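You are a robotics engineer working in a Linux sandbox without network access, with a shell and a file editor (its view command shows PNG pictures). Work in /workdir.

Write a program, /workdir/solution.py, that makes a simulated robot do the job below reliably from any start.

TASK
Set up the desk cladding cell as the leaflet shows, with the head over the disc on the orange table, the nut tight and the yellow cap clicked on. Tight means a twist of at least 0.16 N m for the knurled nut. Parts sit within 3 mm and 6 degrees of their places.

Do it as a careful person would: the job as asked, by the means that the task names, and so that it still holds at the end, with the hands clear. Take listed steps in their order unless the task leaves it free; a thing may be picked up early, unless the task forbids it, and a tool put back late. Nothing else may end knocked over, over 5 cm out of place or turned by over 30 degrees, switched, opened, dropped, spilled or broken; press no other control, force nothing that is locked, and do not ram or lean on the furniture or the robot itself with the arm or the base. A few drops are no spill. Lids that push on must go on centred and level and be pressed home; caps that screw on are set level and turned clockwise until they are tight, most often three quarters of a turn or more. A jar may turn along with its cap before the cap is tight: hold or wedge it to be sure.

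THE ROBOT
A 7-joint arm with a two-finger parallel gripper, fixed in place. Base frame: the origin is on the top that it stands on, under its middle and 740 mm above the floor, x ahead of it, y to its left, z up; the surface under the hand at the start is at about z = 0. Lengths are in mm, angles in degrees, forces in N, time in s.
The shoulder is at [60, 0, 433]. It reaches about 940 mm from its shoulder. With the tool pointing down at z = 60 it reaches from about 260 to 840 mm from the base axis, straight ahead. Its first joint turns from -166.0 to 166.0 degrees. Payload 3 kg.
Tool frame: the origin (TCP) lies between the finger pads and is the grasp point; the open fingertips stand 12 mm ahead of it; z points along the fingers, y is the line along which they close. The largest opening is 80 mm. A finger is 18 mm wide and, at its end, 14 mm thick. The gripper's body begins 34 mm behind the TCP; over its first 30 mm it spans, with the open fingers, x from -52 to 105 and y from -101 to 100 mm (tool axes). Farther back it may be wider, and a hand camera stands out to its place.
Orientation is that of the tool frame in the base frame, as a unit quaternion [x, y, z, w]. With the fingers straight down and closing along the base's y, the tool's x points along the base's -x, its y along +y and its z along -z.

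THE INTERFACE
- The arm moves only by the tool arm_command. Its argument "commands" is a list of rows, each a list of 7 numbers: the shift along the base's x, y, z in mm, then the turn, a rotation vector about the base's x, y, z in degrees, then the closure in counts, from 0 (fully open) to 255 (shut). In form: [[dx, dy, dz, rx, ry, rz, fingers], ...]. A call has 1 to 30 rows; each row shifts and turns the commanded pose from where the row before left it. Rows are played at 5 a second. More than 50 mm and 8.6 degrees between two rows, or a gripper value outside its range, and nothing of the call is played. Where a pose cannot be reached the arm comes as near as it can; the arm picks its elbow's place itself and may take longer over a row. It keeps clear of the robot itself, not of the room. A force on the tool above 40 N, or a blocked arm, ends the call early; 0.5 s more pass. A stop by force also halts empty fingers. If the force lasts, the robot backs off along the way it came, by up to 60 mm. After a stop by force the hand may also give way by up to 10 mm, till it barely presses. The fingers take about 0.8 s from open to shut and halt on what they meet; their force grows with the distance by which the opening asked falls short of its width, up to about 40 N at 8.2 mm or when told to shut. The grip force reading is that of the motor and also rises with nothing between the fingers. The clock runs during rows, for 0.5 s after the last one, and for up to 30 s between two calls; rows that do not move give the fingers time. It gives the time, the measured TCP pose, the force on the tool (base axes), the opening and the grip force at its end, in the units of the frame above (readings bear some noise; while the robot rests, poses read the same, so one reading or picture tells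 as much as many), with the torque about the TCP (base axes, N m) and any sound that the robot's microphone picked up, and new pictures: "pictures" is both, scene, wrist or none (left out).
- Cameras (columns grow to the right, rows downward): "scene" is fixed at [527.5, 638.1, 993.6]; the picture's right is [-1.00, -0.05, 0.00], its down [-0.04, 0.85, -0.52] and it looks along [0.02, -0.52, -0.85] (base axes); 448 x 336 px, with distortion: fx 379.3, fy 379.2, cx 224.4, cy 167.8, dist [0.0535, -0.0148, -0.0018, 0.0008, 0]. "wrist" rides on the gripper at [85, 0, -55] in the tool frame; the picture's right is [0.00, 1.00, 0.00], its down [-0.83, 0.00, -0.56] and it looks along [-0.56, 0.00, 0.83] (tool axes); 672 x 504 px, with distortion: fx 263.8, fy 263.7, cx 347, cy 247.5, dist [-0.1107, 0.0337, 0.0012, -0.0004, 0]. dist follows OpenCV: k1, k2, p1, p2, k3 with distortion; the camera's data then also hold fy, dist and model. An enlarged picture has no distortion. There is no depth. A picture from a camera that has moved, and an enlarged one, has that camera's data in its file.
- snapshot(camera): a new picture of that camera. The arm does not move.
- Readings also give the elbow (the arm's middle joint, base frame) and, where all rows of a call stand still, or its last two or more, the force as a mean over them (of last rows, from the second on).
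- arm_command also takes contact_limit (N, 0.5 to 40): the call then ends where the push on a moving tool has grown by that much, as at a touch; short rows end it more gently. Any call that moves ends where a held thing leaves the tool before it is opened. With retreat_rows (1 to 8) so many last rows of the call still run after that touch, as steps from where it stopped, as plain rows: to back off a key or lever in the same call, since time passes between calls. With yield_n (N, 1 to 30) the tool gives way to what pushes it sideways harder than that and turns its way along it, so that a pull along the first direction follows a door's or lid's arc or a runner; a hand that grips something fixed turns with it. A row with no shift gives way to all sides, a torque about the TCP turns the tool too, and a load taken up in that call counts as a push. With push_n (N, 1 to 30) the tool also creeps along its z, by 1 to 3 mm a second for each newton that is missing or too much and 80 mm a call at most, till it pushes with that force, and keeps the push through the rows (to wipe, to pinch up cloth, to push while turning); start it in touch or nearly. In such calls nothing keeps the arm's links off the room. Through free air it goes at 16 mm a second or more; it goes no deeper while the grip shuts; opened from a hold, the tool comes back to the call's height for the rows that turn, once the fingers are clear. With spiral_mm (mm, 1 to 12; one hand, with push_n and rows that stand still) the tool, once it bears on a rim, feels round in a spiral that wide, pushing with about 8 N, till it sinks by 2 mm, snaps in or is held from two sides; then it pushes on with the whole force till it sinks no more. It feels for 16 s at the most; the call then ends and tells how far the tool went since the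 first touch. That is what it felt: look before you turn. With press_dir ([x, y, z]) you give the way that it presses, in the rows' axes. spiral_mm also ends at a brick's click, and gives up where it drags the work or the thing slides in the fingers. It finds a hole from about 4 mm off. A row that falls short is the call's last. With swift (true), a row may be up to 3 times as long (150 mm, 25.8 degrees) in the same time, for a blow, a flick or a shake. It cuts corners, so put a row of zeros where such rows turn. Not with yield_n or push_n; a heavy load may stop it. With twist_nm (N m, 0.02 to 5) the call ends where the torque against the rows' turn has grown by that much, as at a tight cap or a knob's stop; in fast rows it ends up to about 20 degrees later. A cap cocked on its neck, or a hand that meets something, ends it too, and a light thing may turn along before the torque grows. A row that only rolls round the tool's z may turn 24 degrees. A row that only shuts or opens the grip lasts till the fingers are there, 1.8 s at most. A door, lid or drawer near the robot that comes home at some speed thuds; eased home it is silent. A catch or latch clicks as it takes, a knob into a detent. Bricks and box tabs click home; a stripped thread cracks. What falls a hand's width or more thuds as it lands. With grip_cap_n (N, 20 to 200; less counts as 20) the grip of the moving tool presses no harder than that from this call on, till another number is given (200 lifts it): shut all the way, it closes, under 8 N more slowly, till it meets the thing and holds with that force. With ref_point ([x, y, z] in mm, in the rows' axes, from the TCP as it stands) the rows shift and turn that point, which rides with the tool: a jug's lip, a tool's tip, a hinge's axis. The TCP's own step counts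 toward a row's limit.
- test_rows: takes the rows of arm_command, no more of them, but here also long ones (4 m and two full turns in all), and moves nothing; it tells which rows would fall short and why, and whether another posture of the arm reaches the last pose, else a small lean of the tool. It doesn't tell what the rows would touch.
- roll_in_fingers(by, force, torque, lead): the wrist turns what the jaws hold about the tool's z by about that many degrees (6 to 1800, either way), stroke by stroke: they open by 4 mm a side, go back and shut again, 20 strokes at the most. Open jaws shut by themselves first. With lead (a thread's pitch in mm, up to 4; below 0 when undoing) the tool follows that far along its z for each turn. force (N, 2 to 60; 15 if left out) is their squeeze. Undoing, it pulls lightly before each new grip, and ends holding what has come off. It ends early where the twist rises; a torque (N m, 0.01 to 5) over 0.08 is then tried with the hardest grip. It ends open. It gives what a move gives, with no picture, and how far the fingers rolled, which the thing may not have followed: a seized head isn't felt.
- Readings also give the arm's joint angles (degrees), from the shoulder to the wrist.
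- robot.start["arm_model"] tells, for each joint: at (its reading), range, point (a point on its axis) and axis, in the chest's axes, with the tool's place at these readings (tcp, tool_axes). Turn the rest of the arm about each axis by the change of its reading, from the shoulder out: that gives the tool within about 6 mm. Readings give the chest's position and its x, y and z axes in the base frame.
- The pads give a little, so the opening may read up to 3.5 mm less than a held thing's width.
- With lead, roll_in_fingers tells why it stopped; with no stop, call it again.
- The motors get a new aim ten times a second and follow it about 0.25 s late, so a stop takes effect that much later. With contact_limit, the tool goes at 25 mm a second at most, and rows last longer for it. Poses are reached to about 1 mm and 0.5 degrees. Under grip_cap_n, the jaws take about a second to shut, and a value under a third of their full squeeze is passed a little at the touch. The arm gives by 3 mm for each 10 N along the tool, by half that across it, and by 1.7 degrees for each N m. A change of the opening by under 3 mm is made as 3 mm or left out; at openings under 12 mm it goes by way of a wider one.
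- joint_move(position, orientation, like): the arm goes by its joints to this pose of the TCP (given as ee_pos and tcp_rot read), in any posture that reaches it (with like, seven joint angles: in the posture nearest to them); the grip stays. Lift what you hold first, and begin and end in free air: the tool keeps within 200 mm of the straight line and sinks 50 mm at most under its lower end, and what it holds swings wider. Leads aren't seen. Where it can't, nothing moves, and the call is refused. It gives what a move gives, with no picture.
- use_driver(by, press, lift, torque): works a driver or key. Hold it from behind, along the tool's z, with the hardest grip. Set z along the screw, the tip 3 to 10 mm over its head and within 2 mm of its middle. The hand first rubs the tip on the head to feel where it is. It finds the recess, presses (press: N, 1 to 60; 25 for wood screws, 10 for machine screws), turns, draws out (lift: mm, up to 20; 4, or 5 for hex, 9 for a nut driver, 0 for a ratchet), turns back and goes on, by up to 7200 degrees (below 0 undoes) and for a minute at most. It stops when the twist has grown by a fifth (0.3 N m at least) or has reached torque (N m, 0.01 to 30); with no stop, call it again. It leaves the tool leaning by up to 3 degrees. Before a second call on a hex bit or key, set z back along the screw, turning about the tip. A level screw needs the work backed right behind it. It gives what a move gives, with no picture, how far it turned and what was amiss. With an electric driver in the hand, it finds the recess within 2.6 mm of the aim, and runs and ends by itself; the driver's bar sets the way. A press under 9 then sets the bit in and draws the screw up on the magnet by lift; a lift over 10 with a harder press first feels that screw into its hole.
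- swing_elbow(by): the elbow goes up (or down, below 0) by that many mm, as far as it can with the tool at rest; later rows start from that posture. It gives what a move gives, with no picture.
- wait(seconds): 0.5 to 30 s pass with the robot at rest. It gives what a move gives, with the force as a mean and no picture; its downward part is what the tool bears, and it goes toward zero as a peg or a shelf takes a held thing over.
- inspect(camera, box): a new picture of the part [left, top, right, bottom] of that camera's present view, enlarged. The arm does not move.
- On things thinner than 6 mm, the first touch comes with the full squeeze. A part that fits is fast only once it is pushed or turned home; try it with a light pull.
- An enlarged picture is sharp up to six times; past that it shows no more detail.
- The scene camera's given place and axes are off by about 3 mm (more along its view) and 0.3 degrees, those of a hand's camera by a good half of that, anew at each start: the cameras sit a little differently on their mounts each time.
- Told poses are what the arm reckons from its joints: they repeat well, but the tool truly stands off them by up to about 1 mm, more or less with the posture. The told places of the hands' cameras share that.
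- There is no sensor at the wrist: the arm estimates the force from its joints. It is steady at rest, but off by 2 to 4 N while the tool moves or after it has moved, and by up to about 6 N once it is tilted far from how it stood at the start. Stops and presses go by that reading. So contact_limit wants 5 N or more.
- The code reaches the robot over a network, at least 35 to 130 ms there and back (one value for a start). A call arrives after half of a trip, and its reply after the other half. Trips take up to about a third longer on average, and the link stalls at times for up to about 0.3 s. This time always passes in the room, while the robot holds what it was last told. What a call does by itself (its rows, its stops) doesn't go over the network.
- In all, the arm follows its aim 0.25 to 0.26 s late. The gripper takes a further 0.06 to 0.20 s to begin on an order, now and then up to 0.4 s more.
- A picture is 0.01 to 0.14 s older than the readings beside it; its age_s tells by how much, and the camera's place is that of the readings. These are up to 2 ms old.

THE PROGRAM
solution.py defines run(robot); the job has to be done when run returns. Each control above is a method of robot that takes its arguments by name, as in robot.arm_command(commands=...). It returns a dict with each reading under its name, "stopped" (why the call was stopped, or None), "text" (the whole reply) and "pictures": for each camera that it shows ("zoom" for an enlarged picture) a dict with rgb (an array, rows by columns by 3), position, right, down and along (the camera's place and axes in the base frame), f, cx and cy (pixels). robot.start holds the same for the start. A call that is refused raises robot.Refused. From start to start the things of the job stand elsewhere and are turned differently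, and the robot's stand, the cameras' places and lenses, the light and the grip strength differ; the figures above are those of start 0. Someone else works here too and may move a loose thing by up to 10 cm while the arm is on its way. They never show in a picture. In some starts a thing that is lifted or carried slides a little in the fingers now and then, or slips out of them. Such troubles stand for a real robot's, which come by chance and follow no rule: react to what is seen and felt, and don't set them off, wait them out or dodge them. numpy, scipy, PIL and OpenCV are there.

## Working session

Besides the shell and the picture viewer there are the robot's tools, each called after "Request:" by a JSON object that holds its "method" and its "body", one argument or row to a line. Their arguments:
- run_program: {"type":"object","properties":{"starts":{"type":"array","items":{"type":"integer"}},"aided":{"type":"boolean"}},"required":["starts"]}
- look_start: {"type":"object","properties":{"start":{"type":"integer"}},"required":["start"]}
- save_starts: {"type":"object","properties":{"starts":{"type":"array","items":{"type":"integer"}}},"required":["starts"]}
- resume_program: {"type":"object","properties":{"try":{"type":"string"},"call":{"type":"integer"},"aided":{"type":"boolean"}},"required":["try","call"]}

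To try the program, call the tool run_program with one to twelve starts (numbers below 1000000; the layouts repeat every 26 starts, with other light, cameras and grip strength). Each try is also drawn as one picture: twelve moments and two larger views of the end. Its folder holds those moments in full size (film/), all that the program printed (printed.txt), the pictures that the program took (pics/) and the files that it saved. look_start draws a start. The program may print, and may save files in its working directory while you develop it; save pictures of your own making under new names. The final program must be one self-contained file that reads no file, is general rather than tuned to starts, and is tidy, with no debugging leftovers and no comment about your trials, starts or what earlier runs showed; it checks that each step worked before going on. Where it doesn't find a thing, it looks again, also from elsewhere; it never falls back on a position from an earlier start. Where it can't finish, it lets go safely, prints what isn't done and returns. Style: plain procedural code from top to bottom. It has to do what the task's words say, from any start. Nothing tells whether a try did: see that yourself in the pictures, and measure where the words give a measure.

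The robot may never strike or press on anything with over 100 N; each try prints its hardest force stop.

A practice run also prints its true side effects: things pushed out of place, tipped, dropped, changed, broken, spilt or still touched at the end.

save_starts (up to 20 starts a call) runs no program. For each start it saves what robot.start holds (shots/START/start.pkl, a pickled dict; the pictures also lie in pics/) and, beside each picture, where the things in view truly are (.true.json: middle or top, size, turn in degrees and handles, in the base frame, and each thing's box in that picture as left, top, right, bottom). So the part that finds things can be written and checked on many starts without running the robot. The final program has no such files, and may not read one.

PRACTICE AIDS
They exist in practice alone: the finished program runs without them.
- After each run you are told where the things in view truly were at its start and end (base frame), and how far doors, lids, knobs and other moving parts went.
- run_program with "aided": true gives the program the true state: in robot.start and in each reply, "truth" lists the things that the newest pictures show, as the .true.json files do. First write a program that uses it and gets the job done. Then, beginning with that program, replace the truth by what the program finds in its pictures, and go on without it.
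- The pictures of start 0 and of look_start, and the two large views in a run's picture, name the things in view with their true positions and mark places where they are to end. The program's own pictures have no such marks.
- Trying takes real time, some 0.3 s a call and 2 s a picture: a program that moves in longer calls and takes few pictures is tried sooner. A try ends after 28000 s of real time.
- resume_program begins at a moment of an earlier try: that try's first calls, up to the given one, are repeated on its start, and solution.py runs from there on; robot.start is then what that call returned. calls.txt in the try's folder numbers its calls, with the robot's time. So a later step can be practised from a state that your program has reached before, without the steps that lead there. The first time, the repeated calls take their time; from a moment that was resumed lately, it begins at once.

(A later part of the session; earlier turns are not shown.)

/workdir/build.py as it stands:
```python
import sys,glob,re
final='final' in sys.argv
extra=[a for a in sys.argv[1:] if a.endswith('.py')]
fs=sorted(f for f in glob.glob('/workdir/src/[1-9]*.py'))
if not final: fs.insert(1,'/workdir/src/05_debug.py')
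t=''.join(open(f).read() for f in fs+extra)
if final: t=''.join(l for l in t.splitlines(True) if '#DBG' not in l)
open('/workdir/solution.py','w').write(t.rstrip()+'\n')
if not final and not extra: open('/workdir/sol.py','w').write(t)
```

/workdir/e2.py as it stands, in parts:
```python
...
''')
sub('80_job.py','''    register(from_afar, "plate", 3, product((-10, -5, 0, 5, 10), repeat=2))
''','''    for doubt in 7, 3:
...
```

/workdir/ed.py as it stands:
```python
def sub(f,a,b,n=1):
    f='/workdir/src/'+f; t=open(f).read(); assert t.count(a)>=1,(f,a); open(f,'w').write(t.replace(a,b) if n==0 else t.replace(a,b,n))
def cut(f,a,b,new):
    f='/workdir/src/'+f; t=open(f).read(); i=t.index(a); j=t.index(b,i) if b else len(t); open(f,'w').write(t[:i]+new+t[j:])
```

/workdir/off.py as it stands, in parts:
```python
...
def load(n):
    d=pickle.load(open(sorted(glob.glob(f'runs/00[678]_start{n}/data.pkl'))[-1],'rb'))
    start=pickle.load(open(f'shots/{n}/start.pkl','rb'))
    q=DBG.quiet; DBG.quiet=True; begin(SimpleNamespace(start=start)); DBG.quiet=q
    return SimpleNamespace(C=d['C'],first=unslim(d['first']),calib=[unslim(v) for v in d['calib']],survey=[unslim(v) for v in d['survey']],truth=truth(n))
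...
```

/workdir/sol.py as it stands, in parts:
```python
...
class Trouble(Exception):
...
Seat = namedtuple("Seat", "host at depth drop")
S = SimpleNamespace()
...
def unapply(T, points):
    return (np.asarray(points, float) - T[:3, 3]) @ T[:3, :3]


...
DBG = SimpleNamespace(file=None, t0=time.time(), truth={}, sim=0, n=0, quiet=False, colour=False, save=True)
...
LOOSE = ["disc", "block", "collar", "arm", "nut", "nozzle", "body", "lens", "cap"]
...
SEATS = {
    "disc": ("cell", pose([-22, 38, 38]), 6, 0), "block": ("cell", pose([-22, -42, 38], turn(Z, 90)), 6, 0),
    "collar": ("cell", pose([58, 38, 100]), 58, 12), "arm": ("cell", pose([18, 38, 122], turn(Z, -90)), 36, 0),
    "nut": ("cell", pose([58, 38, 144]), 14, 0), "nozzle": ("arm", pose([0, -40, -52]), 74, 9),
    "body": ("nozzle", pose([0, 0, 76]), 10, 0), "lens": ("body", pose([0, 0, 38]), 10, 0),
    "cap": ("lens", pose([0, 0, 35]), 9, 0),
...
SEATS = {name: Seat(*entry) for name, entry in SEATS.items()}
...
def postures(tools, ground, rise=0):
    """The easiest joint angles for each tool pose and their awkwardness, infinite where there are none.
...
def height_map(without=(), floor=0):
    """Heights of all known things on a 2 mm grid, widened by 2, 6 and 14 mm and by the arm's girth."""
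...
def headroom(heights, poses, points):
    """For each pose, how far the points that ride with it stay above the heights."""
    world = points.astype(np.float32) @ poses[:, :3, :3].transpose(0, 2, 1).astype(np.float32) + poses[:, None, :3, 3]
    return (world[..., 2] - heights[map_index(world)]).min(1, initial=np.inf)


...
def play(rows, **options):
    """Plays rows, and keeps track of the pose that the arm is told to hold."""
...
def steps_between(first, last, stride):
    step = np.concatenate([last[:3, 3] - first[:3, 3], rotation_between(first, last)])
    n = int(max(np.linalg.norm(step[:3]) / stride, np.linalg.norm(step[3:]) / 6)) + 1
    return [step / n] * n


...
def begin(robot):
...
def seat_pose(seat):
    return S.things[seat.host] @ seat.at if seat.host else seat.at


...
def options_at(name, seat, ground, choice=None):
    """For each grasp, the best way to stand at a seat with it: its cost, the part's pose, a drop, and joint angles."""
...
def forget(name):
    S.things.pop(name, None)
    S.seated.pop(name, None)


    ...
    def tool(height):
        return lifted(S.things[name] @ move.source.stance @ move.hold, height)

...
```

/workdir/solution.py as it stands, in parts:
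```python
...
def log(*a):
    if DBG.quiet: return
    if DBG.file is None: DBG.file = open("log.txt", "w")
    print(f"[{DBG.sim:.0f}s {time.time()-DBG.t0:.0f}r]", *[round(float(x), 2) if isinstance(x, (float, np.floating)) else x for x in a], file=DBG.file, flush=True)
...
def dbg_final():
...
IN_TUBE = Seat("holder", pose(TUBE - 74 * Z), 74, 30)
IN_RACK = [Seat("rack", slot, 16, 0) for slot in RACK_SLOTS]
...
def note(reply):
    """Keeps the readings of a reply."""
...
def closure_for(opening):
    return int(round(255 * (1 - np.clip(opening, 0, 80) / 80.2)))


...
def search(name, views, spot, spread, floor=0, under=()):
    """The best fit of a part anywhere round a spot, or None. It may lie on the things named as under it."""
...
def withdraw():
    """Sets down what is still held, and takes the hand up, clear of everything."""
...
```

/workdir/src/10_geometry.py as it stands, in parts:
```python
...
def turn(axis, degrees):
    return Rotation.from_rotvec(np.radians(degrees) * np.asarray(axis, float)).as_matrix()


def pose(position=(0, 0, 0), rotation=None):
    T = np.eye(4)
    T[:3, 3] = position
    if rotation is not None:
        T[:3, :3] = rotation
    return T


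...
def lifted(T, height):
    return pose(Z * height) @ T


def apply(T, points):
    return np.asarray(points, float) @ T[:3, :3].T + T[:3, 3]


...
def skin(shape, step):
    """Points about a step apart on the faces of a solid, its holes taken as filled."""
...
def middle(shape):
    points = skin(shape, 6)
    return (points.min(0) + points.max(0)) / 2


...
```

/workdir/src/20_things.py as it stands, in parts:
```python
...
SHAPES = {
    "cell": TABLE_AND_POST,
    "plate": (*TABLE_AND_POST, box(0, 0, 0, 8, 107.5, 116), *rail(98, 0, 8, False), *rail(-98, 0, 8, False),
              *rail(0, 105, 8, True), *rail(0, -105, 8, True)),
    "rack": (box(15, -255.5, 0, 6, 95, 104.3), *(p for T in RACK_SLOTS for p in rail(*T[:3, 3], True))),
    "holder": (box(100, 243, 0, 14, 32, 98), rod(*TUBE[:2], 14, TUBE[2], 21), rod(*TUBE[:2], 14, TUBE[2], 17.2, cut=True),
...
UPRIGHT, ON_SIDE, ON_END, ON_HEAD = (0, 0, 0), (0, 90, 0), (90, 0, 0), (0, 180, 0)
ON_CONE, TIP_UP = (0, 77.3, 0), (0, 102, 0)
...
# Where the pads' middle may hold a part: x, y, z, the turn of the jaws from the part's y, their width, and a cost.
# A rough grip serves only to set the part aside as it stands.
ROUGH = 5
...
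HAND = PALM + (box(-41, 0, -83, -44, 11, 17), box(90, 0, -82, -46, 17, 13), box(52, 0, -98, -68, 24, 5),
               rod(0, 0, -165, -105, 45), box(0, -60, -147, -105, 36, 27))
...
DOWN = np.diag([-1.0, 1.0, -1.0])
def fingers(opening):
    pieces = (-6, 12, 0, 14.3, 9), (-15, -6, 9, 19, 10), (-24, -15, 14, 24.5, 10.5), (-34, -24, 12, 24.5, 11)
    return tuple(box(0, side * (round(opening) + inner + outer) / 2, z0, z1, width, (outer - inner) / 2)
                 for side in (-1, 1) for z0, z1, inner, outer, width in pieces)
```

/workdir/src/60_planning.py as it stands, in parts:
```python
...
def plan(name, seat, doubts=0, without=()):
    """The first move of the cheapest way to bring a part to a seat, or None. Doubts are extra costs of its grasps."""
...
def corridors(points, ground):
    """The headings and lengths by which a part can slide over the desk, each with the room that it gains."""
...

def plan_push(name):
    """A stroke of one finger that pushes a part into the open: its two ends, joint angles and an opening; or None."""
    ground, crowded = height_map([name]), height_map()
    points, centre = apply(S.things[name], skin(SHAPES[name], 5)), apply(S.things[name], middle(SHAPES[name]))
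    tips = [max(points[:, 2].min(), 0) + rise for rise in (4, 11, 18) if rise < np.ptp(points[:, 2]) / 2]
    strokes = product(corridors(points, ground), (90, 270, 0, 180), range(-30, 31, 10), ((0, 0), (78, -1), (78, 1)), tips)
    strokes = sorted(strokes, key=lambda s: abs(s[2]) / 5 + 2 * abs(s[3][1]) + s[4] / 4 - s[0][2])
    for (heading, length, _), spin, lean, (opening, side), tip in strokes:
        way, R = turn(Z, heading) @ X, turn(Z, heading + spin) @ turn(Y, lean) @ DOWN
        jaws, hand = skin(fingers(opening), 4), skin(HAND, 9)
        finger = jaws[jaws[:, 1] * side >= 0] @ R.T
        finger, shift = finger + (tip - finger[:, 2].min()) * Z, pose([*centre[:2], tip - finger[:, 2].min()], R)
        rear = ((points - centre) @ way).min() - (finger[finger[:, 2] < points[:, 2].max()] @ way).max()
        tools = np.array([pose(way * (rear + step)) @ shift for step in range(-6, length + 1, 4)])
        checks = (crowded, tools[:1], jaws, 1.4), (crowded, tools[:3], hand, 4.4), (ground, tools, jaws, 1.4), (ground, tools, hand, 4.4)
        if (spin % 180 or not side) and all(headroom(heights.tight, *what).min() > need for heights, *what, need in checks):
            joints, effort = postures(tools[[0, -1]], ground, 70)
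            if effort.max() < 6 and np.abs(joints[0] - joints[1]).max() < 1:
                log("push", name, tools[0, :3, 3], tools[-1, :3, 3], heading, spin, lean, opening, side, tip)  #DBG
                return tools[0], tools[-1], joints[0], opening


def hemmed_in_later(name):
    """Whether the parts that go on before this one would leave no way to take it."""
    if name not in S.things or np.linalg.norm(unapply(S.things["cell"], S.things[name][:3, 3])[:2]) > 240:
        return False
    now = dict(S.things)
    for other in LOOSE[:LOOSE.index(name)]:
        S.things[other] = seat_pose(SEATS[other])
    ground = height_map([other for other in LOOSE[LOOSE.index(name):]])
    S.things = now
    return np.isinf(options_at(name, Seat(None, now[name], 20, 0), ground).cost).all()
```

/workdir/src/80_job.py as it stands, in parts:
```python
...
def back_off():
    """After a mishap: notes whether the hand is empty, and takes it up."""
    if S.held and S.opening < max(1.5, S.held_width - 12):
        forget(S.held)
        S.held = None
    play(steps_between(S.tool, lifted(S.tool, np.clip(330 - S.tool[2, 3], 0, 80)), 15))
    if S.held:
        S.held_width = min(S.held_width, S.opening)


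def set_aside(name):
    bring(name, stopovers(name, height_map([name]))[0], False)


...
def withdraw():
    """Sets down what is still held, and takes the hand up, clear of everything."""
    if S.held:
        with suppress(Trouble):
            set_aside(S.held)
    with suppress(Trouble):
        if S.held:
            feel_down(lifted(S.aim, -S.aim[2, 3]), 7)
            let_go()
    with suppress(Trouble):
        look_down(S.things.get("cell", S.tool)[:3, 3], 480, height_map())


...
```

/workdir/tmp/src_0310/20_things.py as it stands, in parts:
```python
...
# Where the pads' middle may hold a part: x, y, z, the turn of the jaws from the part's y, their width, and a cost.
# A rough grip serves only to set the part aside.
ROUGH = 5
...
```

View /workdir/tmp/m.png

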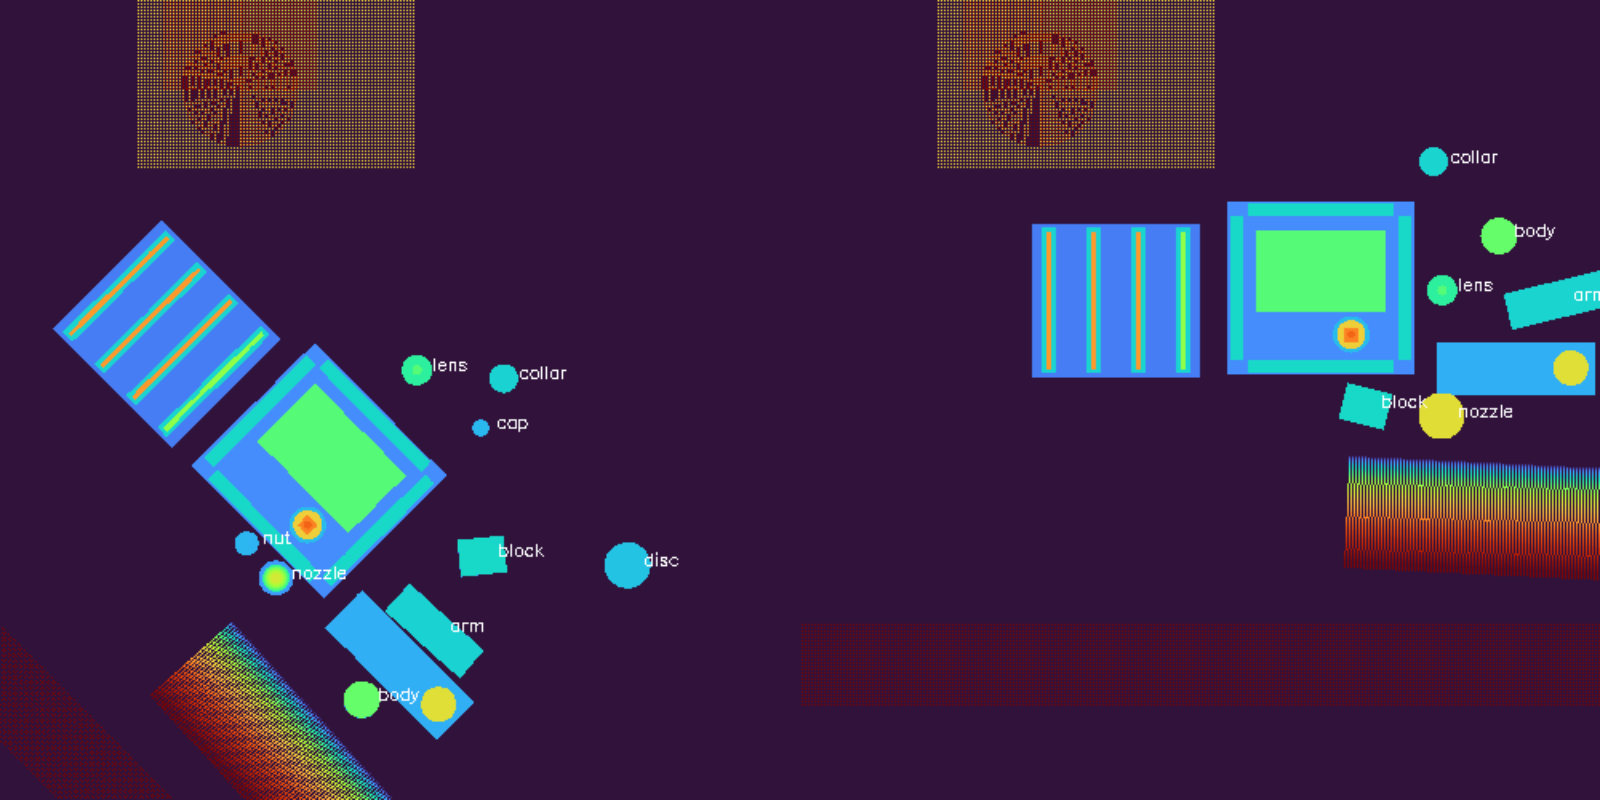

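```bash
cd /workdir && ls *.py | tr '\n' ' '; tail -30 runs/016_start5/solution.py; grep -n "" runs/017_start8/calls.txt | awk -F'[ ,]' '{print}' | sed -n '150,215p' | cut -c1-110 | grep -E "23[0-9]\.|24[0-9]\." | head; python3 lg.py 017_start8 view 230:250 -v; cat > t24.py <<'EOF'
from off import *
import sol
n=13
start=pickle.load(open(f'shots/{n}/start.pkl','rb')); begin(SimpleNamespace(start=start))
S.things=pickle.load(open(f'tmp/things{n}.pkl','rb')); S.things['wall']=S.things['cell']
for k in LOOSE[:8]: S.things[k]=seat_pose(SEATS[k]); S.seated[k]=SEATS[k]
print(unapply(S.things['cell'],S.things['cap'][:3,3]),unapply(S.things['cell'],S.things['leaflet'][:3,3]))
for wo in (),('wall',),('leaflet',),('holder',):
    g=height_map(('cap',)+wo); o=options_at('cap',Seat(None,S.things['cap'],20,0),g); print(wo,np.sort(o.cost)[:5])
EOF
python3 t24.py
```

```text
build.py dimfit.py e1.py e2.py e3.py e4.py e5.py ed.py fake.py fit2.py fitcell.py flt.py geo.py kin.py lg.py mkthings.py mont.py off.py sol.py solution.py st.py t1.py t10.py t11.py t12.py t13.py t14.py t15.py t16.py t17.py t18.py t19.py t2.py t20.py t21.py t22.py t23.py t3.py t4.py t5.py t6.py t7.py t8.py t9.py tri.py vw.py vw2.py xlib.py 

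def run(robot):
    begin(robot)
    try:
        survey()
        for name in LOOSE + PANELS[:2]:
            if name == "arm":
                for other in filter(hemmed_in_later, LOOSE[4:]):
                    set_aside(other)
            bring(name, SEATS[name])
        bring("guard", IN_RACK[1])
        for name in "panel 3", "guard":
            bring(name, SEATS[name])
    except Trouble as trouble:
        print("Gave up:", trouble)
    withdraw()
    left = [name for name in SEATS if S.seated.get(name) is not SEATS[name]]
    print("Not done: " + ", ".join(left) if left else "The cell is set up.")


def run(robot):
    DBG.quiet = True
    start = robot.start
    tool = pose(start["ee_pos"], Rotation.from_quat(start["tcp_rot"]).as_matrix())
    v = make_view(robot.snapshot(camera="scene")["pictures"]["scene"], False)
    c = project(v, tool[:3, 3] - Z * 50)
    for k in 1, 1.5:
        h = np.array([448, 336]) / 12 * k
        robot.inspect(camera="scene", box=np.round([*(c - h), *(c + h)]).astype(int).tolist())
151:151 230.7 s arm_command
152:152 231.9 s arm_command
153:153 233.5 s arm_command
154:154 233.5 s inspect
155:155 242.5 s arm_command
156:156 245.0 s joint_move
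157:157 245.9 s joint_move
158:158 246.0 s inspect
159:159 248.2 s arm_command
160:160 248.3 s inspect
== 017_start8
234 view 56
246 view 57
248 view 58
[0s 0r]    . [-93.9, 476.0, 384.2] F [0.0, 0.0, 0.0] op 80.0 0.0 q [ 45 -10  62 132  11  54 100]
[ 93. 371.   0.] [221.91 246.35   0.45]
() [inf inf inf inf inf]
('wall',) [inf inf inf inf inf]
('leaflet',) [inf inf inf inf inf]
('holder',) [0.28 0.28 0.59 0.59 1.08]
```

```bash
cd /workdir && diff <(sed -n '/^def options_at/,/^def hemmed/p' tmp/src_0310/60_planning.py) <(sed -n '/^def options_at/,/^def hemmed/p' src/60_planning.py); diff <(sed -n '/^PALM/,$p' tmp/src_0310/20_things.py) <(sed -n '/^PALM/,$p' src/20_things.py); awk '/== start 13/,/== start 14/' tmp/f2.txt | grep -E "plan|push" | cut -c1-170 | tail -8
```

```text
9c9
<     usable &= (hold_costs < ROUGH) | (seat.host is None)
---
>     usable &= (hold_costs < ROUGH) | (seat.host is None and abs(seat.at[2, 2] - S.things[name][2, 2]) < 0.05)
40,41c40,42
<     rests = [ON_CONE, TIP_UP] if name == "nozzle" else [rest for rest in RESTS[name] if rest != ON_HEAD]
<     turns = [turn(Z, yaw) @ turn(rest, 1) for rest in rests for yaw in range(0, 1 if name in ROUND and rest == UPRIGHT else 360, 45)]
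---
>     rests = [ON_CONE, TIP_UP, ON_HEAD] if name == "nozzle" else [rest for rest in RESTS[name] if rest != ON_HEAD]
>     turns = [turn(Z, yaw) @ turn(rest, 1) for rest in rests
>              for yaw in range(0, 1 if name in ROUND and rest in (UPRIGHT, ON_HEAD) else 360, 45)]
98,99c99,102
<     strokes = product(corridors(points, ground), (90, 270, 0, 180), range(-20, 21, 5), ((0, 0), (78, -1), (78, 1)))
<     for (heading, length, _), spin, lean, (opening, side) in sorted(strokes, key=lambda s: abs(s[2]) / 5 + 2 * abs(s[3][1]) - s[0][2]):
---
>     tips = [max(points[:, 2].min(), 0) + rise for rise in (4, 11, 18) if rise < np.ptp(points[:, 2]) / 2]
>     strokes = product(corridors(points, ground), (90, 270, 0, 180), range(-30, 31, 10), ((0, 0), (78, -1), (78, 1)), tips)
>     strokes = sorted(strokes, key=lambda s: abs(s[2]) / 5 + 2 * abs(s[3][1]) + s[4] / 4 - s[0][2])
>     for (heading, length, _), spin, lean, (opening, side), tip in strokes:
103,105c106,108
<         height = max(points[:, 2].min(), 0) + 4 - finger[:, 2].min()
<         rear = ((points - centre) @ way).min() - (finger[finger[:, 2] + height < points[:, 2].max()] @ way).max()
<         tools = np.array([pose([*centre[:2], height] + way * (rear + step), R) for step in range(-6, length + 1, 4)])
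---
>         finger, shift = finger + (tip - finger[:, 2].min()) * Z, pose([*centre[:2], tip - finger[:, 2].min()], R)
>         rear = ((points - centre) @ way).min() - (finger[finger[:, 2] < points[:, 2].max()] @ way).max()
>         tools = np.array([pose(way * (rear + step)) @ shift for step in range(-6, length + 1, 4)])
110c113
<                 log("push", name, tools[0, :3, 3], tools[-1, :3, 3], spin, lean, opening)  #DBG
---
>                 log("push", name, tools[0, :3, 3], tools[-1, :3, 3], heading, spin, lean, opening, side, tip)  #DBG
[0s 343r] plan block to cell final cost 0.0 0.0 0.0 grip [ 0.  0. 18.] leans [0, 0] askew [0, 0] drop 0.0
[0s 347r] plan collar to cell final cost 0.64 0.0 0.64 grip [ 0.  0. 19.] leans [0, 0] askew [0, 0] drop 6.4
[0s 350r] plan arm to cell final cost 1.94 0.24 0.26 grip [ 0. 46. 13.] leans [10, 10] askew [0, 0] drop 0.0
[0s 354r] plan nut to None stopover cost 6.46 1.36 0.59 grip [ 0.  0. 15.] leans [20, 20] askew [0, 0] drop 0.0
[0s 356r] plan nut to cell final cost 0.5 0.0 0.0 grip [ 0.  0. 15.] leans [0, 0] askew [0, 0] drop 0.0
[0s 360r] plan nozzle to arm final cost 0.0 0.0 0.0 grip [ 0.  0. 85.] leans [0, 0] askew [0, 0] drop 0.0
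[0s 364r] plan body to nozzle final cost 0.0 0.0 0.0 grip [ 0.  0. 36.] leans [0, 0] askew [0, 0] drop 0.0
[0s 367r] plan lens to body final cost 0.47 0.24 0.24 grip [ 0.  0. 27.] leans [10, 10] askew [0, 0] drop 0.0
```

```bash
cd /workdir && cat > res.py <<'EOF'
# usage: res.py RUN VIEW 'code' : builds solution.py that goes on from the state saved with that view
import sys,pickle,base64,subprocess,re,os,textwrap,numpy as np
run,k,code=sys.argv[1],int(sys.argv[2]),sys.argv[3]
d=pickle.load(open(f'runs/{run}/view{k:03d}.pkl','rb')); d.pop('view')
st=pickle.load(open(f"shots/{int(run.split('start')[1])}/start.pkl",'rb')); st={a:b for a,b in st.items() if a!='truth'}
for p in st['pictures'].values(): p['rgb']=np.asarray(p['rgb']).shape
scene=None
for j in range(k,0,-1):
    v=pickle.load(open(f'runs/{run}/view{j:03d}.pkl','rb'))['view']
    if v.get('slack'): scene=v['T']; break
if os.path.exists(f'tmp/{run}_scene.npy'): scene=np.load(f'tmp/{run}_scene.npy')
def plain(x):
    return {a:plain(b) for a,b in x.items()} if isinstance(x,dict) else [plain(a) for a in x] if isinstance(x,(list,tuple)) else x.tolist() if hasattr(x,'tolist') else x
open('tmp/extra.py','w').write(f'''

def run(robot):
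    d, st, scene = {plain(d)!r}, {plain(st)!r}, {plain(scene)!r}
    for p in st["pictures"].values(): p["rgb"] = np.zeros(p["rgb"], np.uint8)
    begin(SimpleNamespace(start=st)); S.robot = robot; note(robot.wait(seconds=0.5)); S.aim = S.tool
    S.closure = closure_for(S.opening); S.cameras["scene"].T = np.array(scene)
    S.things = {{k: np.array(T) for k, T in d["things"].items()}}; S.mount_error = np.array(d["mount_error"])
    S.seated = {{k: next(o for o in list(SEATS.values()) + IN_RACK + [IN_TUBE] if o.host == s[0] and np.allclose(o.at, s[1])) for k, s in d["seated"].items()}}
    try:
{textwrap.indent(code,' '*8)}
    except Trouble as trouble:
        print("Gave up:", trouble)
    withdraw()
    dbg_final()
''')
subprocess.run(['python3','build.py','tmp/extra.py'])
t=None
for l in open(f'runs/{run}/log.txt'):
    if re.search(rf'\bview {k}$',l.strip()): t=int(re.match(r'\[(\d+)s',l)[1])
print([l.strip() for l in open(f'runs/{run}/calls.txt') if re.match(r'\d+ [\d.]+ s',l) and abs(float(l.split()[1])-t)<1.2])
EOF
python3 res.py 017_start8 56 'S.seated["arm"]=SEATS["arm"]
GRIPS["nozzle"].append((0, 0, 24, 0, 23.4, ROUGH))
for k in range(3):
    set_aside("nozzle") if k==0 else bring("nozzle", Seat(None, resting("nozzle", turn(ON_HEAD,1), S.things["nozzle"][:2,3]+[60*(-1)**k,0]),0,0))'
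```

```text
['153 233.5 s arm_command', '154 233.5 s inspect']
```

Request:
{"method": "resume_program", "body": {
  "try": "017_start8",
  "call": 154,
  "aided": true
}}

```text
start 8: the program ran to its end; ended at 701 s after 283 calls; force stops 0; side effects: none; picture: runs/018_start8/film.png
truly, at the start (base frame, mm): workpiece disc middle [655.0, 485.0, 9.0], turned 45.0 degrees; small die block middle [644.0, 303.0, 12.0], turned 6.0 degrees; height collar middle [422.0, 330.0, 11.0], turned 133.0 degrees; head arm middle [737.0, 245.0, 11.0], turned -42.0 degrees; powder nozzle middle [672.0, 46.0, 43.0], turned -137.0 degrees; head body middle [824.0, 154.0, 24.0], turned 68.0 degrees; lens barrel middle [411.0, 222.0, 22.0], turned -129.0 degrees; green screen panel middle [348.0, -112.0, 69.0], turned -45.0 degrees; green screen panel middle [308.0, -151.0, 69.0], turned -45.0 degrees; green screen panel middle [388.0, -72.0, 69.0], turned -45.0 degrees; gold spatter guard middle [427.0, -32.0, 32.0], turned -45.0 degrees; knurled nut middle [628.0, 9.0, 8.0], turned 49.0 degrees; yellow dust cap middle [483.0, 301.0, 8.0], turned 97.0 degrees
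truly, at the end (base frame, mm): workpiece disc middle [548.0, 141.0, 47.0], turned 31.0 degrees; small die block middle [492.0, 85.0, 50.0], turned -135.0 degrees; height collar middle [605.0, 85.0, 111.0], turned -159.0 degrees; head arm middle [577.0, 114.0, 132.0], turned -135.0 degrees; powder nozzle middle [633.0, 307.0, 14.0], turned 72.0 degrees; head body middle [824.0, 154.0, 24.0], turned 68.0 degrees; lens barrel middle [411.0, 201.0, 22.0], turned -121.0 degrees; green screen panel middle [348.0, -112.0, 69.0], turned -45.0 degrees; green screen panel middle [308.0, -151.0, 69.0], turned -45.0 degrees; green screen panel middle [388.0, -72.0, 69.0], turned -45.0 degrees; gold spatter guard middle [427.0, -32.0, 32.0], turned -45.0 degrees; knurled nut middle [628.0, 9.0, 8.0], turned 49.0 degrees; yellow dust cap middle [456.0, 217.0, 8.0], turned 63.0 degrees
Gave up: the nozzle could not be put in its place
```

```bash
cd /workdir && python3 lg.py 018_start8 "plan|push|TROUBLE|found|truth (pow|lens|yell)|grip|thud" -v | cut -c1-150 | head -70
```

```text
== 018_start8
235 plan nozzle to None stopover cost 22.86 0.24 0.24 grip [0. 0. 24.] leans [10 10] askew [0 0] drop 0.0
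254 grip nozzle 23.4 22.3 [0.1 -0.8 1.8]
255 truth powder nozzle [671.0 46.0 82.0] yaw -137.0 tilt 180
256 truth powder nozzle [671.0 46.0 127.0] yaw -137.0 tilt 180
257 truth powder nozzle [535.0 312.0 14.0] yaw -43.0 tilt 77
257 TROUBLE the nozzle slipped in the fingers
259 truth powder nozzle [447.0 275.0 14.0] yaw -104.0 tilt 77
259 truth lens barrel [411.0 201.0 22.0] yaw -121.0 tilt 0
259 truth yellow dust cap [456.0 217.0 8.0] yaw 63.0 tilt 0
261 truth powder nozzle [448.0 279.0 14.0] yaw -103.0 tilt 77
261 found cap (0 ()) [456.11 216.83 7.94] 0 0.7
279 found nozzle (0 ()) [446.98 278.44 12.04] 77 0.66
279 found lens (0 ()) [410.95 200.46 21.77] 0 0.65
279 plan nozzle to holder final cost 4.38 2.39 1.99 grip [0. 0. 85.] leans [37 40] askew [0 0] drop 3.08
308 grip nozzle 41.8 41.8 [0.1 1. 2.6]
310 truth powder nozzle [447.0 278.0 53.0] yaw -103.0 tilt 77
311 truth powder nozzle [447.0 278.0 98.0] yaw -103.0 tilt 77
313 truth powder nozzle [582.0 326.0 49.0] yaw -156.0 tilt 46
315 truth powder nozzle [831.0 250.0 184.0] yaw 130.0 tilt 5
315 TROUBLE the nozzle has slid in the fingers
318 truth powder nozzle [832.0 250.0 263.0] yaw 130.0 tilt 5
318 plan nozzle to holder final cost 4.21 0.0 4.21 grip [1.55 0.05 84.41] leans [43 35] askew [0 0] drop 3.58
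324 truth powder nozzle [830.0 250.0 183.0] yaw 131.0 tilt 0
327 truth powder nozzle [829.0 250.0 145.0] yaw 131.0 tilt 0
329 truth powder nozzle [829.0 250.0 141.0] yaw 131.0 tilt 0
330 truth powder nozzle [829.0 251.0 137.0] yaw 132.0 tilt 0
331 truth powder nozzle [829.0 250.0 135.0] yaw 132.0 tilt 0
338 truth powder nozzle [830.0 249.0 90.0] yaw 132.0 tilt 0
342 truth powder nozzle [829.0 250.0 62.0] yaw 132.0 tilt 0
344 truth powder nozzle [830.0 250.0 59.0] yaw 132.0 tilt 0
345 plan nozzle to None stopover cost 14.74 4.11 1.85 grip [0. 0. 88.] leans [60 42] askew [0 0] drop 0.0
362 grip nozzle 41.8 40.9 [-1.8 1. 2.4]
364 truth powder nozzle [829.0 250.0 153.0] yaw 132.0 tilt 0
365 truth powder nozzle [829.0 250.0 198.0] yaw 132.0 tilt 0
368 truth powder nozzle [630.0 378.0 120.0] yaw 118.0 tilt 58
371 truth powder nozzle [458.0 358.0 65.0] yaw 87.0 tilt 81
371 TROUBLE the nozzle has slid in the fingers
374 truth powder nozzle [458.0 357.0 142.0] yaw 86.0 tilt 78
374 plan nozzle to None stopover cost 14.68 0.0 1.6 grip [2.04 -0.21 88.34] leans [38 39] askew [1 0] drop 0.0
381 truth powder nozzle [459.0 357.0 61.0] yaw 131.0 tilt 74
384 truth powder nozzle [459.0 357.0 26.0] yaw 132.0 tilt 78
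386 truth powder nozzle [459.0 357.0 23.0] yaw 132.0 tilt 78
386 truth powder nozzle [458.0 357.0 20.0] yaw 132.0 tilt 78
387 truth powder nozzle [458.0 356.0 17.0] yaw 132.0 tilt 78
388 truth powder nozzle [459.0 357.0 13.0] yaw 132.0 tilt 78
392 plan nozzle to None stopover cost 8.48 0.35 0.3 grip [0. 0. 85.] leans [12 12] askew [0 0] drop 0.0
410 grip nozzle 41.8 40.3 [-2.2 0.3 2.4]
411 truth powder nozzle [458.0 356.0 53.0] yaw 132.0 tilt 78
416 truth powder nozzle [459.0 357.0 77.0] yaw -42.0 tilt 98
416 TROUBLE the nozzle has slid in the fingers
419 truth powder nozzle [458.0 357.0 157.0] yaw -43.0 tilt 98
419 plan nozzle to None stopover cost 8.38 0.0 0.55 grip [-0.66 -0.02 84.83] leans [9 16] askew [0 0] drop 0.0
425 truth powder nozzle [459.0 357.0 80.0] yaw -42.0 tilt 102
428 truth powder nozzle [458.0 357.0 41.0] yaw -42.0 tilt 102
429 truth powder nozzle [458.0 357.0 38.0] yaw -42.0 tilt 102
429 truth powder nozzle [457.0 356.0 34.0] yaw -42.0 tilt 102
430 truth powder nozzle [458.0 357.0 32.0] yaw -42.0 tilt 102
432 truth powder nozzle [458.0 356.0 29.0] yaw -42.0 tilt 102
434 truth powder nozzle [466.0 364.0 14.0] yaw -48.0 tilt 77
435 TROUBLE the nozzle is not where it was
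439 found nozzle (0 ()) [465.96 362.75 13.51] 77 0.6
439 plan nozzle to None stopover cost 8.46 0.32 0.3 grip [0. 0. 60.] leans [13 12] askew [0 0] drop 0.0
455 grip nozzle 32.0 30.7 [0.4 0.1 2.3]
456 truth powder nozzle [466.0 363.0 53.0] yaw -48.0 tilt 77
458 truth powder nozzle [458.0 357.0 80.0] yaw -41.0 tilt 102
460 truth powder nozzle [461.0 360.0 13.0] yaw -48.0 tilt 78
460 TROUBLE the nozzle has slid in the fingers
462 truth powder nozzle [460.0 358.0 13.0] yaw -48.0 tilt 78
462 plan nozzle to None stopover cost 9.63 0.0 1.45 grip [14.21 0.01 57.91] leans [11 36] askew [0 0] drop 0.0
```

```bash
cd /workdir && cat > e3.py <<'EOF'
from ed import *
cut('60_planning.py','def plan_push','def hemmed_in_later','''def plan_push(name):
    """A stroke of the fingers that pushes a part into the open: its two ends, joint angles and an opening; or None."""
    ground, crowded, hand = height_map([name]), height_map(), skin(HAND, 9)
    points, centre = apply(S.things[name], skin(SHAPES[name], 5)), apply(S.things[name], middle(SHAPES[name]))
    ways, foot, top = np.array(list(corridors(points, ground))), max(points[:, 2].min(), 0), points[:, 2].max()
    n = 9000 if len(ways) else 0
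    strokes = np.column_stack([S.chance.choice(ways, n), 90 * S.chance.integers(4, size=n), S.chance.normal(0, [7, 20, 12], (n, 3)),
                               S.chance.choice([0, 78], n), 3.5 + S.chance.random(n) ** 2 * 0.4 * (top - foot)])
    costs = np.abs(strokes[:, 4:]) @ [1 / 3, 1 / 5, 1 / 3, 1 / 40, 1 / 2] - strokes[:, 2]
    for heading, length, _, spin, skew, lean, askew, opening, tip in strokes[costs.argsort()]:
        way, R = turn(Z, heading) @ X, turn(Z, heading + spin + skew) @ turn(Y, lean) @ turn(X, askew) @ DOWN
        jaws = skin(fingers(opening), 4)
        finger = jaws[(jaws[:, 1] * R[2, 1] <= 0) | (opening == 0)] @ R.T
        low = finger[finger[:, 2] - finger[:, 2].min() < top - foot - tip]
        front = low[low @ way > (low @ way).max() - 3].mean(0)
        rear = centre + way * (((points - centre) @ way).min() - 3)
        touch = pose([*(rear - front)[:2], foot + tip - finger[:, 2].min()], R)
        tools = np.array([pose(way * step) @ touch for step in np.arange(-4, length + 3, 4)])
        checks = (crowded, tools[:1], hand, 4.4), (crowded, tools[:1], jaws, 1.4), (ground, tools, jaws, 1.4), (ground, tools, hand, 4.4)
        if all(headroom(heights.tight, *what).min() > need for heights, *what, need in checks):
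            joints, effort = postures(tools[[0, -1]], ground, 70)
            if effort.max() < 6 and np.abs(joints[0] - joints[1]).max() < 1:
                log("push", name, tools[0, :3, 3], tools[-1, :3, 3], heading, spin, skew, lean, askew, opening, tip, effort)  #DBG
                return tools[0], tools[-1], joints[0], opening


''')
sub('80_job.py','''    if S.held and S.opening < max(1.5, S.held_width - 12):
        forget(S.held)
        S.held = None
    play(steps_between(S.tool, lifted(S.tool, np.clip(330 - S.tool[2, 3], 0, 80)), 15))
    if S.held:
''','''    play(steps_between(S.tool, lifted(S.tool, np.clip(330 - S.tool[2, 3], 0, 80)), 15))
    if S.held and S.opening < max(1.5, S.held_width - 12):
        forget(S.held)
        S.held = None
    if S.held:
''')
sub('80_job.py','notes whether the hand is empty, and takes it up','takes the hand up, and notes whether it is empty')
sub('60_planning.py','''(seat.host is None and abs(seat.at[2, 2] - S.things[name][2, 2]) < 0.05)''','(seat.host is None)')
sub('60_planning.py','[ON_CONE, TIP_UP, ON_HEAD] if','[ON_CONE, TIP_UP] if')
sub('60_planning.py','rest in (UPRIGHT, ON_HEAD) else','rest == UPRIGHT else')
sub('20_things.py','set the part aside as it stands.','set the part aside.')
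EOF
python3 e3.py; python3 build.py; cat > t24.py <<'EOF'
from off import *
def prep(n,k):
    start=pickle.load(open(f'shots/{n}/start.pkl','rb')); DBG.quiet=True; begin(SimpleNamespace(start=start)); DBG.quiet=False
    S.things=pickle.load(open(f'tmp/things{n}.pkl','rb')); S.things['wall']=S.things['cell']
    for k in LOOSE[:k]: S.things[k]=seat_pose(SEATS[k]); S.seated[k]=SEATS[k]
    print('start',n)
if __name__=='__main__':
  for n,k,name in (13,8,'cap'),(18,8,'cap'),(4,5,'nozzle'),(8,3,'nut'),(8,3,'nozzle'),(3,3,'arm'),(12,3,'arm'):
    prep(n,k)
    for _ in range(2):
        t=time.time(); p=plan_push(name); print(name,p is not None,round(time.time()-t,1))
  prep(8,3); print(plan('nozzle',SEATS['nozzle'],without=['nut']) is not None)
EOF
python3 t24.py
```

```text
start 13
cap False 10.7
cap False 9.0
start 18
[0s 20r] push cap [ 777.31 -311.23   17.56] [ 795.37 -208.81   17.56] 80.0 90.0 6.24 3.14 -1.31 78.0 3.88 [1.43 0.31]
cap True 0.3
[0s 23r] push cap [ 779.79 -312.4    23.78] [ 792.99 -237.55   23.78] 80.0 90.0 1.33 5.08 -6.15 78.0 5.42 [1.15 0.37]
cap True 2.6
start 4
[0s 24r] push nozzle [351.77 627.1   34.02] [249.35 645.16  34.02] 170.0 270.0 2.43 -35.63 3.32 78.0 16.53 [0.52 0.35]
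nozzle True 1.4
[0s 25r] push nozzle [356.58 648.41  33.39] [329.66 547.95  33.39] 255.0 270.0 -4.73 21.16 7.34 78.0 12.68 [0.06 0.09]
nozzle True 1.4
start 8
[0s 27r] push nut [679.23  -0.84  23.84] [635.64 -63.1   23.84] 235.0 0.0 -2.08 41.14 0.68 78.0 8.41 [0.96 0.85]
nut True 1.3
[0s 28r] push nut [676.65   4.53  25.01] [632.7  -89.73  25.01] 245.0 180.0 -8.32 -31.11 -1.12 78.0 9.2 [0.52 0.54]
nut True 1.3
start 8
[0s 29r] push nozzle [675.57  33.73  54.12] [657.51 -68.69  54.12] 260.0 90.0 4.61 20.13 -2.97 78.0 37.18 [0. 0.]
nozzle True 1.2
[0s 32r] push nozzle [673.61  92.42  52.81] [666.99  16.71  52.81] 265.0 270.0 -3.17 -6.97 13.01 0.0 36.92 [0.02 0.03]
nozzle True 2.8
start 3
[0s 33r] push arm [ 340.22 -128.46   19.07] [ 443.83 -119.4    19.07] 5.0 270.0 -4.61 5.32 7.12 0.0 4.61 [0.63 0.1 ]
arm True 0.8
[0s 33r] push arm [ 302.92 -143.48   21.59] [ 405.34 -125.42   21.59] 10.0 270.0 0.01 0.03 -2.36 78.0 7.4 [0.78 0.  ]
arm True 0.4
start 12
[0s 36r] push arm [788.13 333.73  21.91] [722.31 295.73  21.91] 210.0 90.0 1.18 -21.14 10.09 0.0 5.31 [0.3  0.46]
arm True 2.6
[0s 42r] push arm [785.72 378.08  42.41] [731.98 324.34  42.41] 225.0 90.0 -4.16 -5.31 24.24 78.0 8.9 [0. 0.]
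arm True 6.4
start 8
False
```

```bash
cd /workdir && cat > t25.py <<'EOF'
from t24 import *
import sol, collections
prep(13,8); name='cap'
ground=height_map([name]); points=apply(S.things[name], skin(SHAPES[name], 5))
print([(h,int(l),round(float(g))) for h,l,g in corridors(points,ground) if l==70])
_p=sol.postures; n=[0]
def postures(t,g,r=0):
    j,e=_p(t,g,r); n[0]+=1
    if n[0]<25: print(t[0,:3,3].round(),t[1,:3,3].round(),t[0,:3,2].round(2),e, _p(t,g,30)[1])
    return j,e
sol.postures=postures
plan_push(name); print(n)
EOF
python3 t25.py
```

```text
start 13
[(0, 70, 14), (5, 70, 15), (10, 70, 17), (15, 70, 19), (20, 70, 20), (25, 70, 21), (30, 70, 22), (35, 70, 24), (40, 70, 25), (45, 70, 27), (50, 70, 28), (55, 70, 29), (60, 70, 31), (65, 70, 31), (70, 70, 32), (75, 70, 32), (80, 70, 33), (85, 70, 33), (90, 70, 33), (95, 70, 34), (100, 70, 34), (105, 70, 34), (110, 70, 34), (115, 70, 34), (120, 70, 34), (125, 70, 33), (130, 70, 32), (135, 70, 32), (140, 70, 31), (145, 70, 31), (150, 70, 30), (155, 70, 29), (160, 70, 28), (165, 70, 27), (170, 70, 26), (175, 70, 24), (180, 70, 23), (185, 70, 21), (190, 70, 20), (195, 70, 18), (200, 70, 16), (205, 70, 15), (210, 70, 12), (345, 70, 6), (350, 70, 9), (355, 70, 12)]
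[384. 733.  19.] [299. 793.  19.] [-0.09 -0.04 -0.99] [inf inf] [inf inf]
[382. 730.  19.] [284. 765.  19.] [-0.06 -0.13 -0.99] [inf inf] [inf inf]
[384. 732.  24.] [290. 776.  24.] [-0.18 -0.1  -0.98] [inf inf] [inf inf]
[383. 732.  23.] [285. 767.  23.] [-0.08 -0.13 -0.99] [inf inf] [inf inf]
[385. 735.  26.] [300. 794.  26.] [-0.24 -0.3  -0.92] [inf inf] [inf inf]
[384. 733.  23.] [290. 777.  23.] [-0.25 -0.36 -0.9 ] [inf inf] [inf inf]
[394. 746.  20.] [304. 798.  20.] [-0.35 -0.35 -0.87] [inf inf] [inf inf]
[434. 717.  20.] [332. 735.  20.] [-0.22 -0.41 -0.89] [inf inf] [inf inf]
[425. 712.  24.] [345. 779.  24.] [ 0.03 -0.48 -0.88] [inf inf] [inf inf]
[387. 735.  30.] [307. 801.  30.] [-0.43 -0.36 -0.83] [inf inf] [inf inf]
[382. 725.  25.] [279. 734.  25.] [-0.16 -0.31 -0.94] [inf inf] [inf inf]
[427. 712.  23.] [353. 786.  23.] [ 0.05 -0.54 -0.84] [inf inf] [inf inf]
[382. 732.  19.] [278. 732.  19.] [-0.03 -0.14 -0.99] [inf inf] [inf inf]
[432. 714.  23.] [334. 750.  23.] [ 0.01 -0.48 -0.88] [inf inf] [inf inf]
[468. 713.  33.] [368. 740.  33.] [ 0.16 -0.36 -0.92] [inf inf] [inf inf]
[381. 724.  22.] [277. 724.  22.] [-0.04 -0.46 -0.89] [inf inf] [inf inf]
[389. 678.  34.] [304. 737.  34.] [ 0.36 -0.53 -0.77] [inf inf] [inf inf]
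[441. 750.  29.] [355. 809.  29.] [ 0.7  -0.26 -0.66] [inf inf] [inf inf]
[383. 732.  16.] [314. 764.  16.] [-0.02 -0.03 -1.  ] [inf inf] [inf inf]
[433. 720.  23.] [331. 738.  23.] [-0.02 -0.65 -0.76] [inf inf] [inf inf]
[447. 676.  40.] [388. 761.  40.] [-0.13 -0.54 -0.83] [inf inf] [inf inf]
[470. 723.  30.] [366. 732.  30.] [ 0.2  -0.34 -0.92] [inf inf] [inf inf]
[434. 721.  25.] [330. 721.  25.] [-0.05 -0.53 -0.85] [inf inf] [inf inf]
[432. 732.  21.] [331. 705.  21.] [ 0.14 -0.42 -0.9 ] [inf inf] [inf inf]
[199]
```

```bash
cd /workdir && cat > t25.py <<'EOF'
from t24 import *
import sol
prep(13,8); name='cap'
src=open('tmp/src_0310/60_planning.py').read(); exec(src[src.index('def plan_push'):src.index('def hemmed')],vars(sol))
p=sol.plan_push(name); print(p and (p[0][:3,2],p[0][:3,1],np.degrees(p[2])))
g=height_map([k for k in S.things if k!='stand'])
for low in 33,27,20:
  S.low[3]=np.radians(low); out=[]
  for lean in 0,5,10,15,20:
    rs=np.arange(740,900,2.); d=turn(Z,65)
    tools=np.array([pose(S.shoulder*[1,1,0]+d@[r,0,18],d@turn(Y,-lean)@turn(Z,90)@DOWN) for r in rs])
    j,e=postures(tools,g,70); ok=np.isfinite(e); out.append((lean,rs[ok].max(),np.degrees(j[ok][-1]).round()))
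  print(low,*out)
EOF
python3 t25.py
```

```text
start 13
[0s 3r] push cap [379.49 722.    16.74] [275.49 722.    16.74] 270 -5 78
(array([ 0.  ,  0.09, -1.  ]), array([-1.,  0.,  0.]), array([ 65.41,  89.53,   1.02,  33.  ,   1.34,  52.89, -25.39]))
33 (0, np.float64(776.0), array([ 65.,  89.,   0.,  33.,  -0.,  58., -90.])) (5, np.float64(790.0), array([ 65.,  88.,   0.,  35.,  -0.,  51., -90.])) (10, np.float64(804.0), array([ 65.,  89.,   0.,  35.,  -0.,  46., -90.])) (15, np.float64(816.0), array([ 65.,  90.,   0.,  35.,  -0.,  40., -90.])) (20, np.float64(826.0), array([ 65.,  91.,   0.,  35.,  -0.,  34., -90.]))
27 (0, np.float64(776.0), array([ 65.,  89.,   0.,  33.,  -0.,  58., -90.])) (5, np.float64(792.0), array([ 65.,  91.,   0.,  31.,  -0.,  53., -90.])) (10, np.float64(806.0), array([ 65.,  93.,   0.,  28.,  -0.,  49., -90.])) (15, np.float64(818.0), array([ 65.,  94.,   0.,  28.,  -0.,  43., -90.])) (20, np.float64(828.0), array([ 65.,  94.,   0.,  29.,  -0.,  36., -90.]))
20 (0, np.float64(776.0), array([ 65.,  89.,   0.,  33.,  -0.,  58., -90.])) (5, np.float64(792.0), array([ 65.,  91.,   0.,  31.,  -0.,  53., -90.])) (10, np.float64(806.0), array([ 65.,  93.,   0.,  28.,  -0.,  49., -90.])) (15, np.float64(818.0), array([ 65.,  94.,   0.,  28.,  -0.,  43., -90.])) (20, np.float64(828.0), array([ 65.,  94.,   0.,  29.,  -0.,  36., -90.]))
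```

```bash
cd /workdir && cat > e3.py <<'EOF'
from ed import *
cut('60_planning.py','def plan_push','def hemmed_in_later','''def strokes_to_try(points, ground):
    """Ways to push a part, the simplest first: the heading, the length, four turns of the tool, its opening and its height."""
    plain = product(corridors(points, ground), range(0, 360, 90), [0], range(-25, 26, 5), (-0.1, 0.1), (0, 78), [3.5])
    strokes = np.array([(*way, *rest) for way, *rest in plain]).reshape(-1, 9)
    varied = strokes + S.chance.normal(size=strokes.shape) * [0, 0, 0, 0, 7, 10, 12, 0, 0]
    varied[:, 8] += S.chance.random(len(varied)) ** 2 * 0.4 * np.ptp(points[:, 2])
    strokes = np.concatenate([strokes, varied])
    costs = np.abs(strokes[:, 4:]) @ [1 / 3, 1 / 5, 1 / 3, 1 / 40, 1] - strokes[:, 2]
    return np.delete(strokes[costs.argsort()], 2, 1)


def plan_push(name):
    """A stroke of the fingers that pushes a part into the open: its two ends, joint angles and an opening; or None."""
    ground, crowded, hand = height_map([name]), height_map(), skin(HAND, 9)
    points, centre = apply(S.things[name], skin(SHAPES[name], 5)), apply(S.things[name], middle(SHAPES[name]))
    foot, top = max(points[:, 2].min(), 0), points[:, 2].max()
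    for margin, stroke in product(("tight", "bare"), strokes_to_try(points, ground)):
        heading, length, spin, skew, lean, askew, opening, tip = stroke
        way, R = turn(Z, heading) @ X, turn(Z, heading + spin + skew) @ turn(Y, lean) @ turn(X, askew) @ DOWN
        jaws = skin(fingers(opening), 4)
        finger = jaws[(jaws[:, 1] * R[2, 1] <= 0) | (opening == 0)] @ R.T
        low = finger[finger[:, 2] - finger[:, 2].min() < top - foot - tip]
        front = low[low @ way > (low @ way).max() - 3].mean(0)
        rear = centre + way * (((points - centre) @ way).min() - 3)
        tools = np.tile(pose([*(rear - front)[:2], foot + tip - finger[:, 2].min()], R), (25, 1, 1))
        tools[:, :3, 3] += np.linspace(-4, length + 2, 25)[:, None] * way
        checks = (crowded, tools[:1], hand), (crowded, tools[:1], jaws), (ground, tools, jaws), (ground, tools, hand)
        if all(headroom(getattr(heights, margin), *what).min() > 2 for heights, *what in checks):
            joints, effort = postures(tools[[0, -1]], ground, 70)
            if effort.max() < 6 and np.abs(joints[0] - joints[1]).max() < 1:
                log("push", name, tools[0, :3, 3], tools[-1, :3, 3], margin, stroke, effort)  #DBG
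                return tools[0], tools[-1], joints[0], opening


''')
sub('80_job.py','''                    set_aside(other)
            bring''','''                    with suppress(Trouble):
                        set_aside(other)
            bring''')
EOF
python3 e3.py; python3 build.py; python3 t24.py
```

```text
start 13
[0s 50r] push cap [380.51 721.42  16.33] [274.51 721.42  16.33] bare [180.  100.  270.    0.   -5.    0.1  78.    3.5] [1.21 0.  ]
cap True 49.8
[0s 89r] push cap [380.51 721.42  16.33] [274.51 721.42  16.33] bare [180.  100.  270.    0.   -5.    0.1  78.    3.5] [1.21 0.  ]
cap True 38.9
start 18
[0s 89r] push cap [ 781.38 -311.51   16.33] [ 799.78 -207.12   16.33] tight [ 80.  100.   90.    0.    5.   -0.1  78.    3.5] [0.54 0.06]
cap True 0.5
[0s 90r] push cap [ 781.38 -311.51   16.33] [ 799.78 -207.12   16.33] tight [ 80.  100.   90.    0.    5.   -0.1  78.    3.5] [0.54 0.06]
cap True 0.5
start 4
[0s 93r] push nozzle [349.4  631.71  36.37] [243.8  640.95  36.37] tight [175.   100.    90.    -2.36  12.19  -5.09  78.    18.17] [0.41 0.28]
nozzle True 3.1
[0s 96r] push nozzle [345.99 628.82  35.23] [239.99 628.82  35.23] tight [180.   100.   270.    -0.25 -17.34   4.85  78.    16.84] [0.07 0.07]
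nozzle True 2.7
start 8
[0s 100r] push nut [677.14   1.9   24.42] [654.14 -37.93  24.42] tight [240.    40.     0.    -7.87  34.65   0.98  78.     8.68] [0.72 0.76]
nut True 4.1
[0s 107r] push nut [678.12  10.56  39.31] [640.12 -55.26  39.31] bare [240.    70.     0.     6.26  17.33  18.92  78.     9.3 ] [0.28 0.24]
nut True 7.0
start 8
[0s 112r] push nozzle [681.28  36.8   52.1 ] [690.52 -68.8   52.1 ] tight [275.   100.    90.     6.58   8.51  -8.95  78.    30.85] [0.02 0.02]
nozzle True 5.7
[0s 118r] push nozzle [671.66  93.26  45.74] [665.03  17.55  45.74] tight [265.    70.   270.    -4.19 -11.7   11.81   0.    29.54] [0.01 0.01]
nozzle True 5.3
start 3
[0s 118r] push arm [ 335.6  -137.25   16.26] [ 437.99 -109.81   16.26] tight [ 15.  100.  270.    0.    5.   -0.1   0.    3.5] [0.26 0.03]
arm True 0.4
[0s 119r] push arm [ 335.62 -137.24   16.26] [ 438.   -109.8    16.26] tight [ 15.  100.  270.    0.    5.    0.1   0.    3.5] [0.26 0.03]
arm True 0.4
start 12
[0s 127r] push arm [779.75 333.17  25.52] [710.87 301.05  25.52] tight [205.    70.    90.    -1.14 -12.55  16.94   0.     8.3 ] [0.35 0.34]
arm True 8.6
[0s 136r] push arm [776.88 339.93  23.37] [711.06 301.93  23.37] tight [210.    70.    90.    -5.13 -24.05   8.8    0.     6.88] [1.3  0.54]
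arm True 9.1
start 8
False
```

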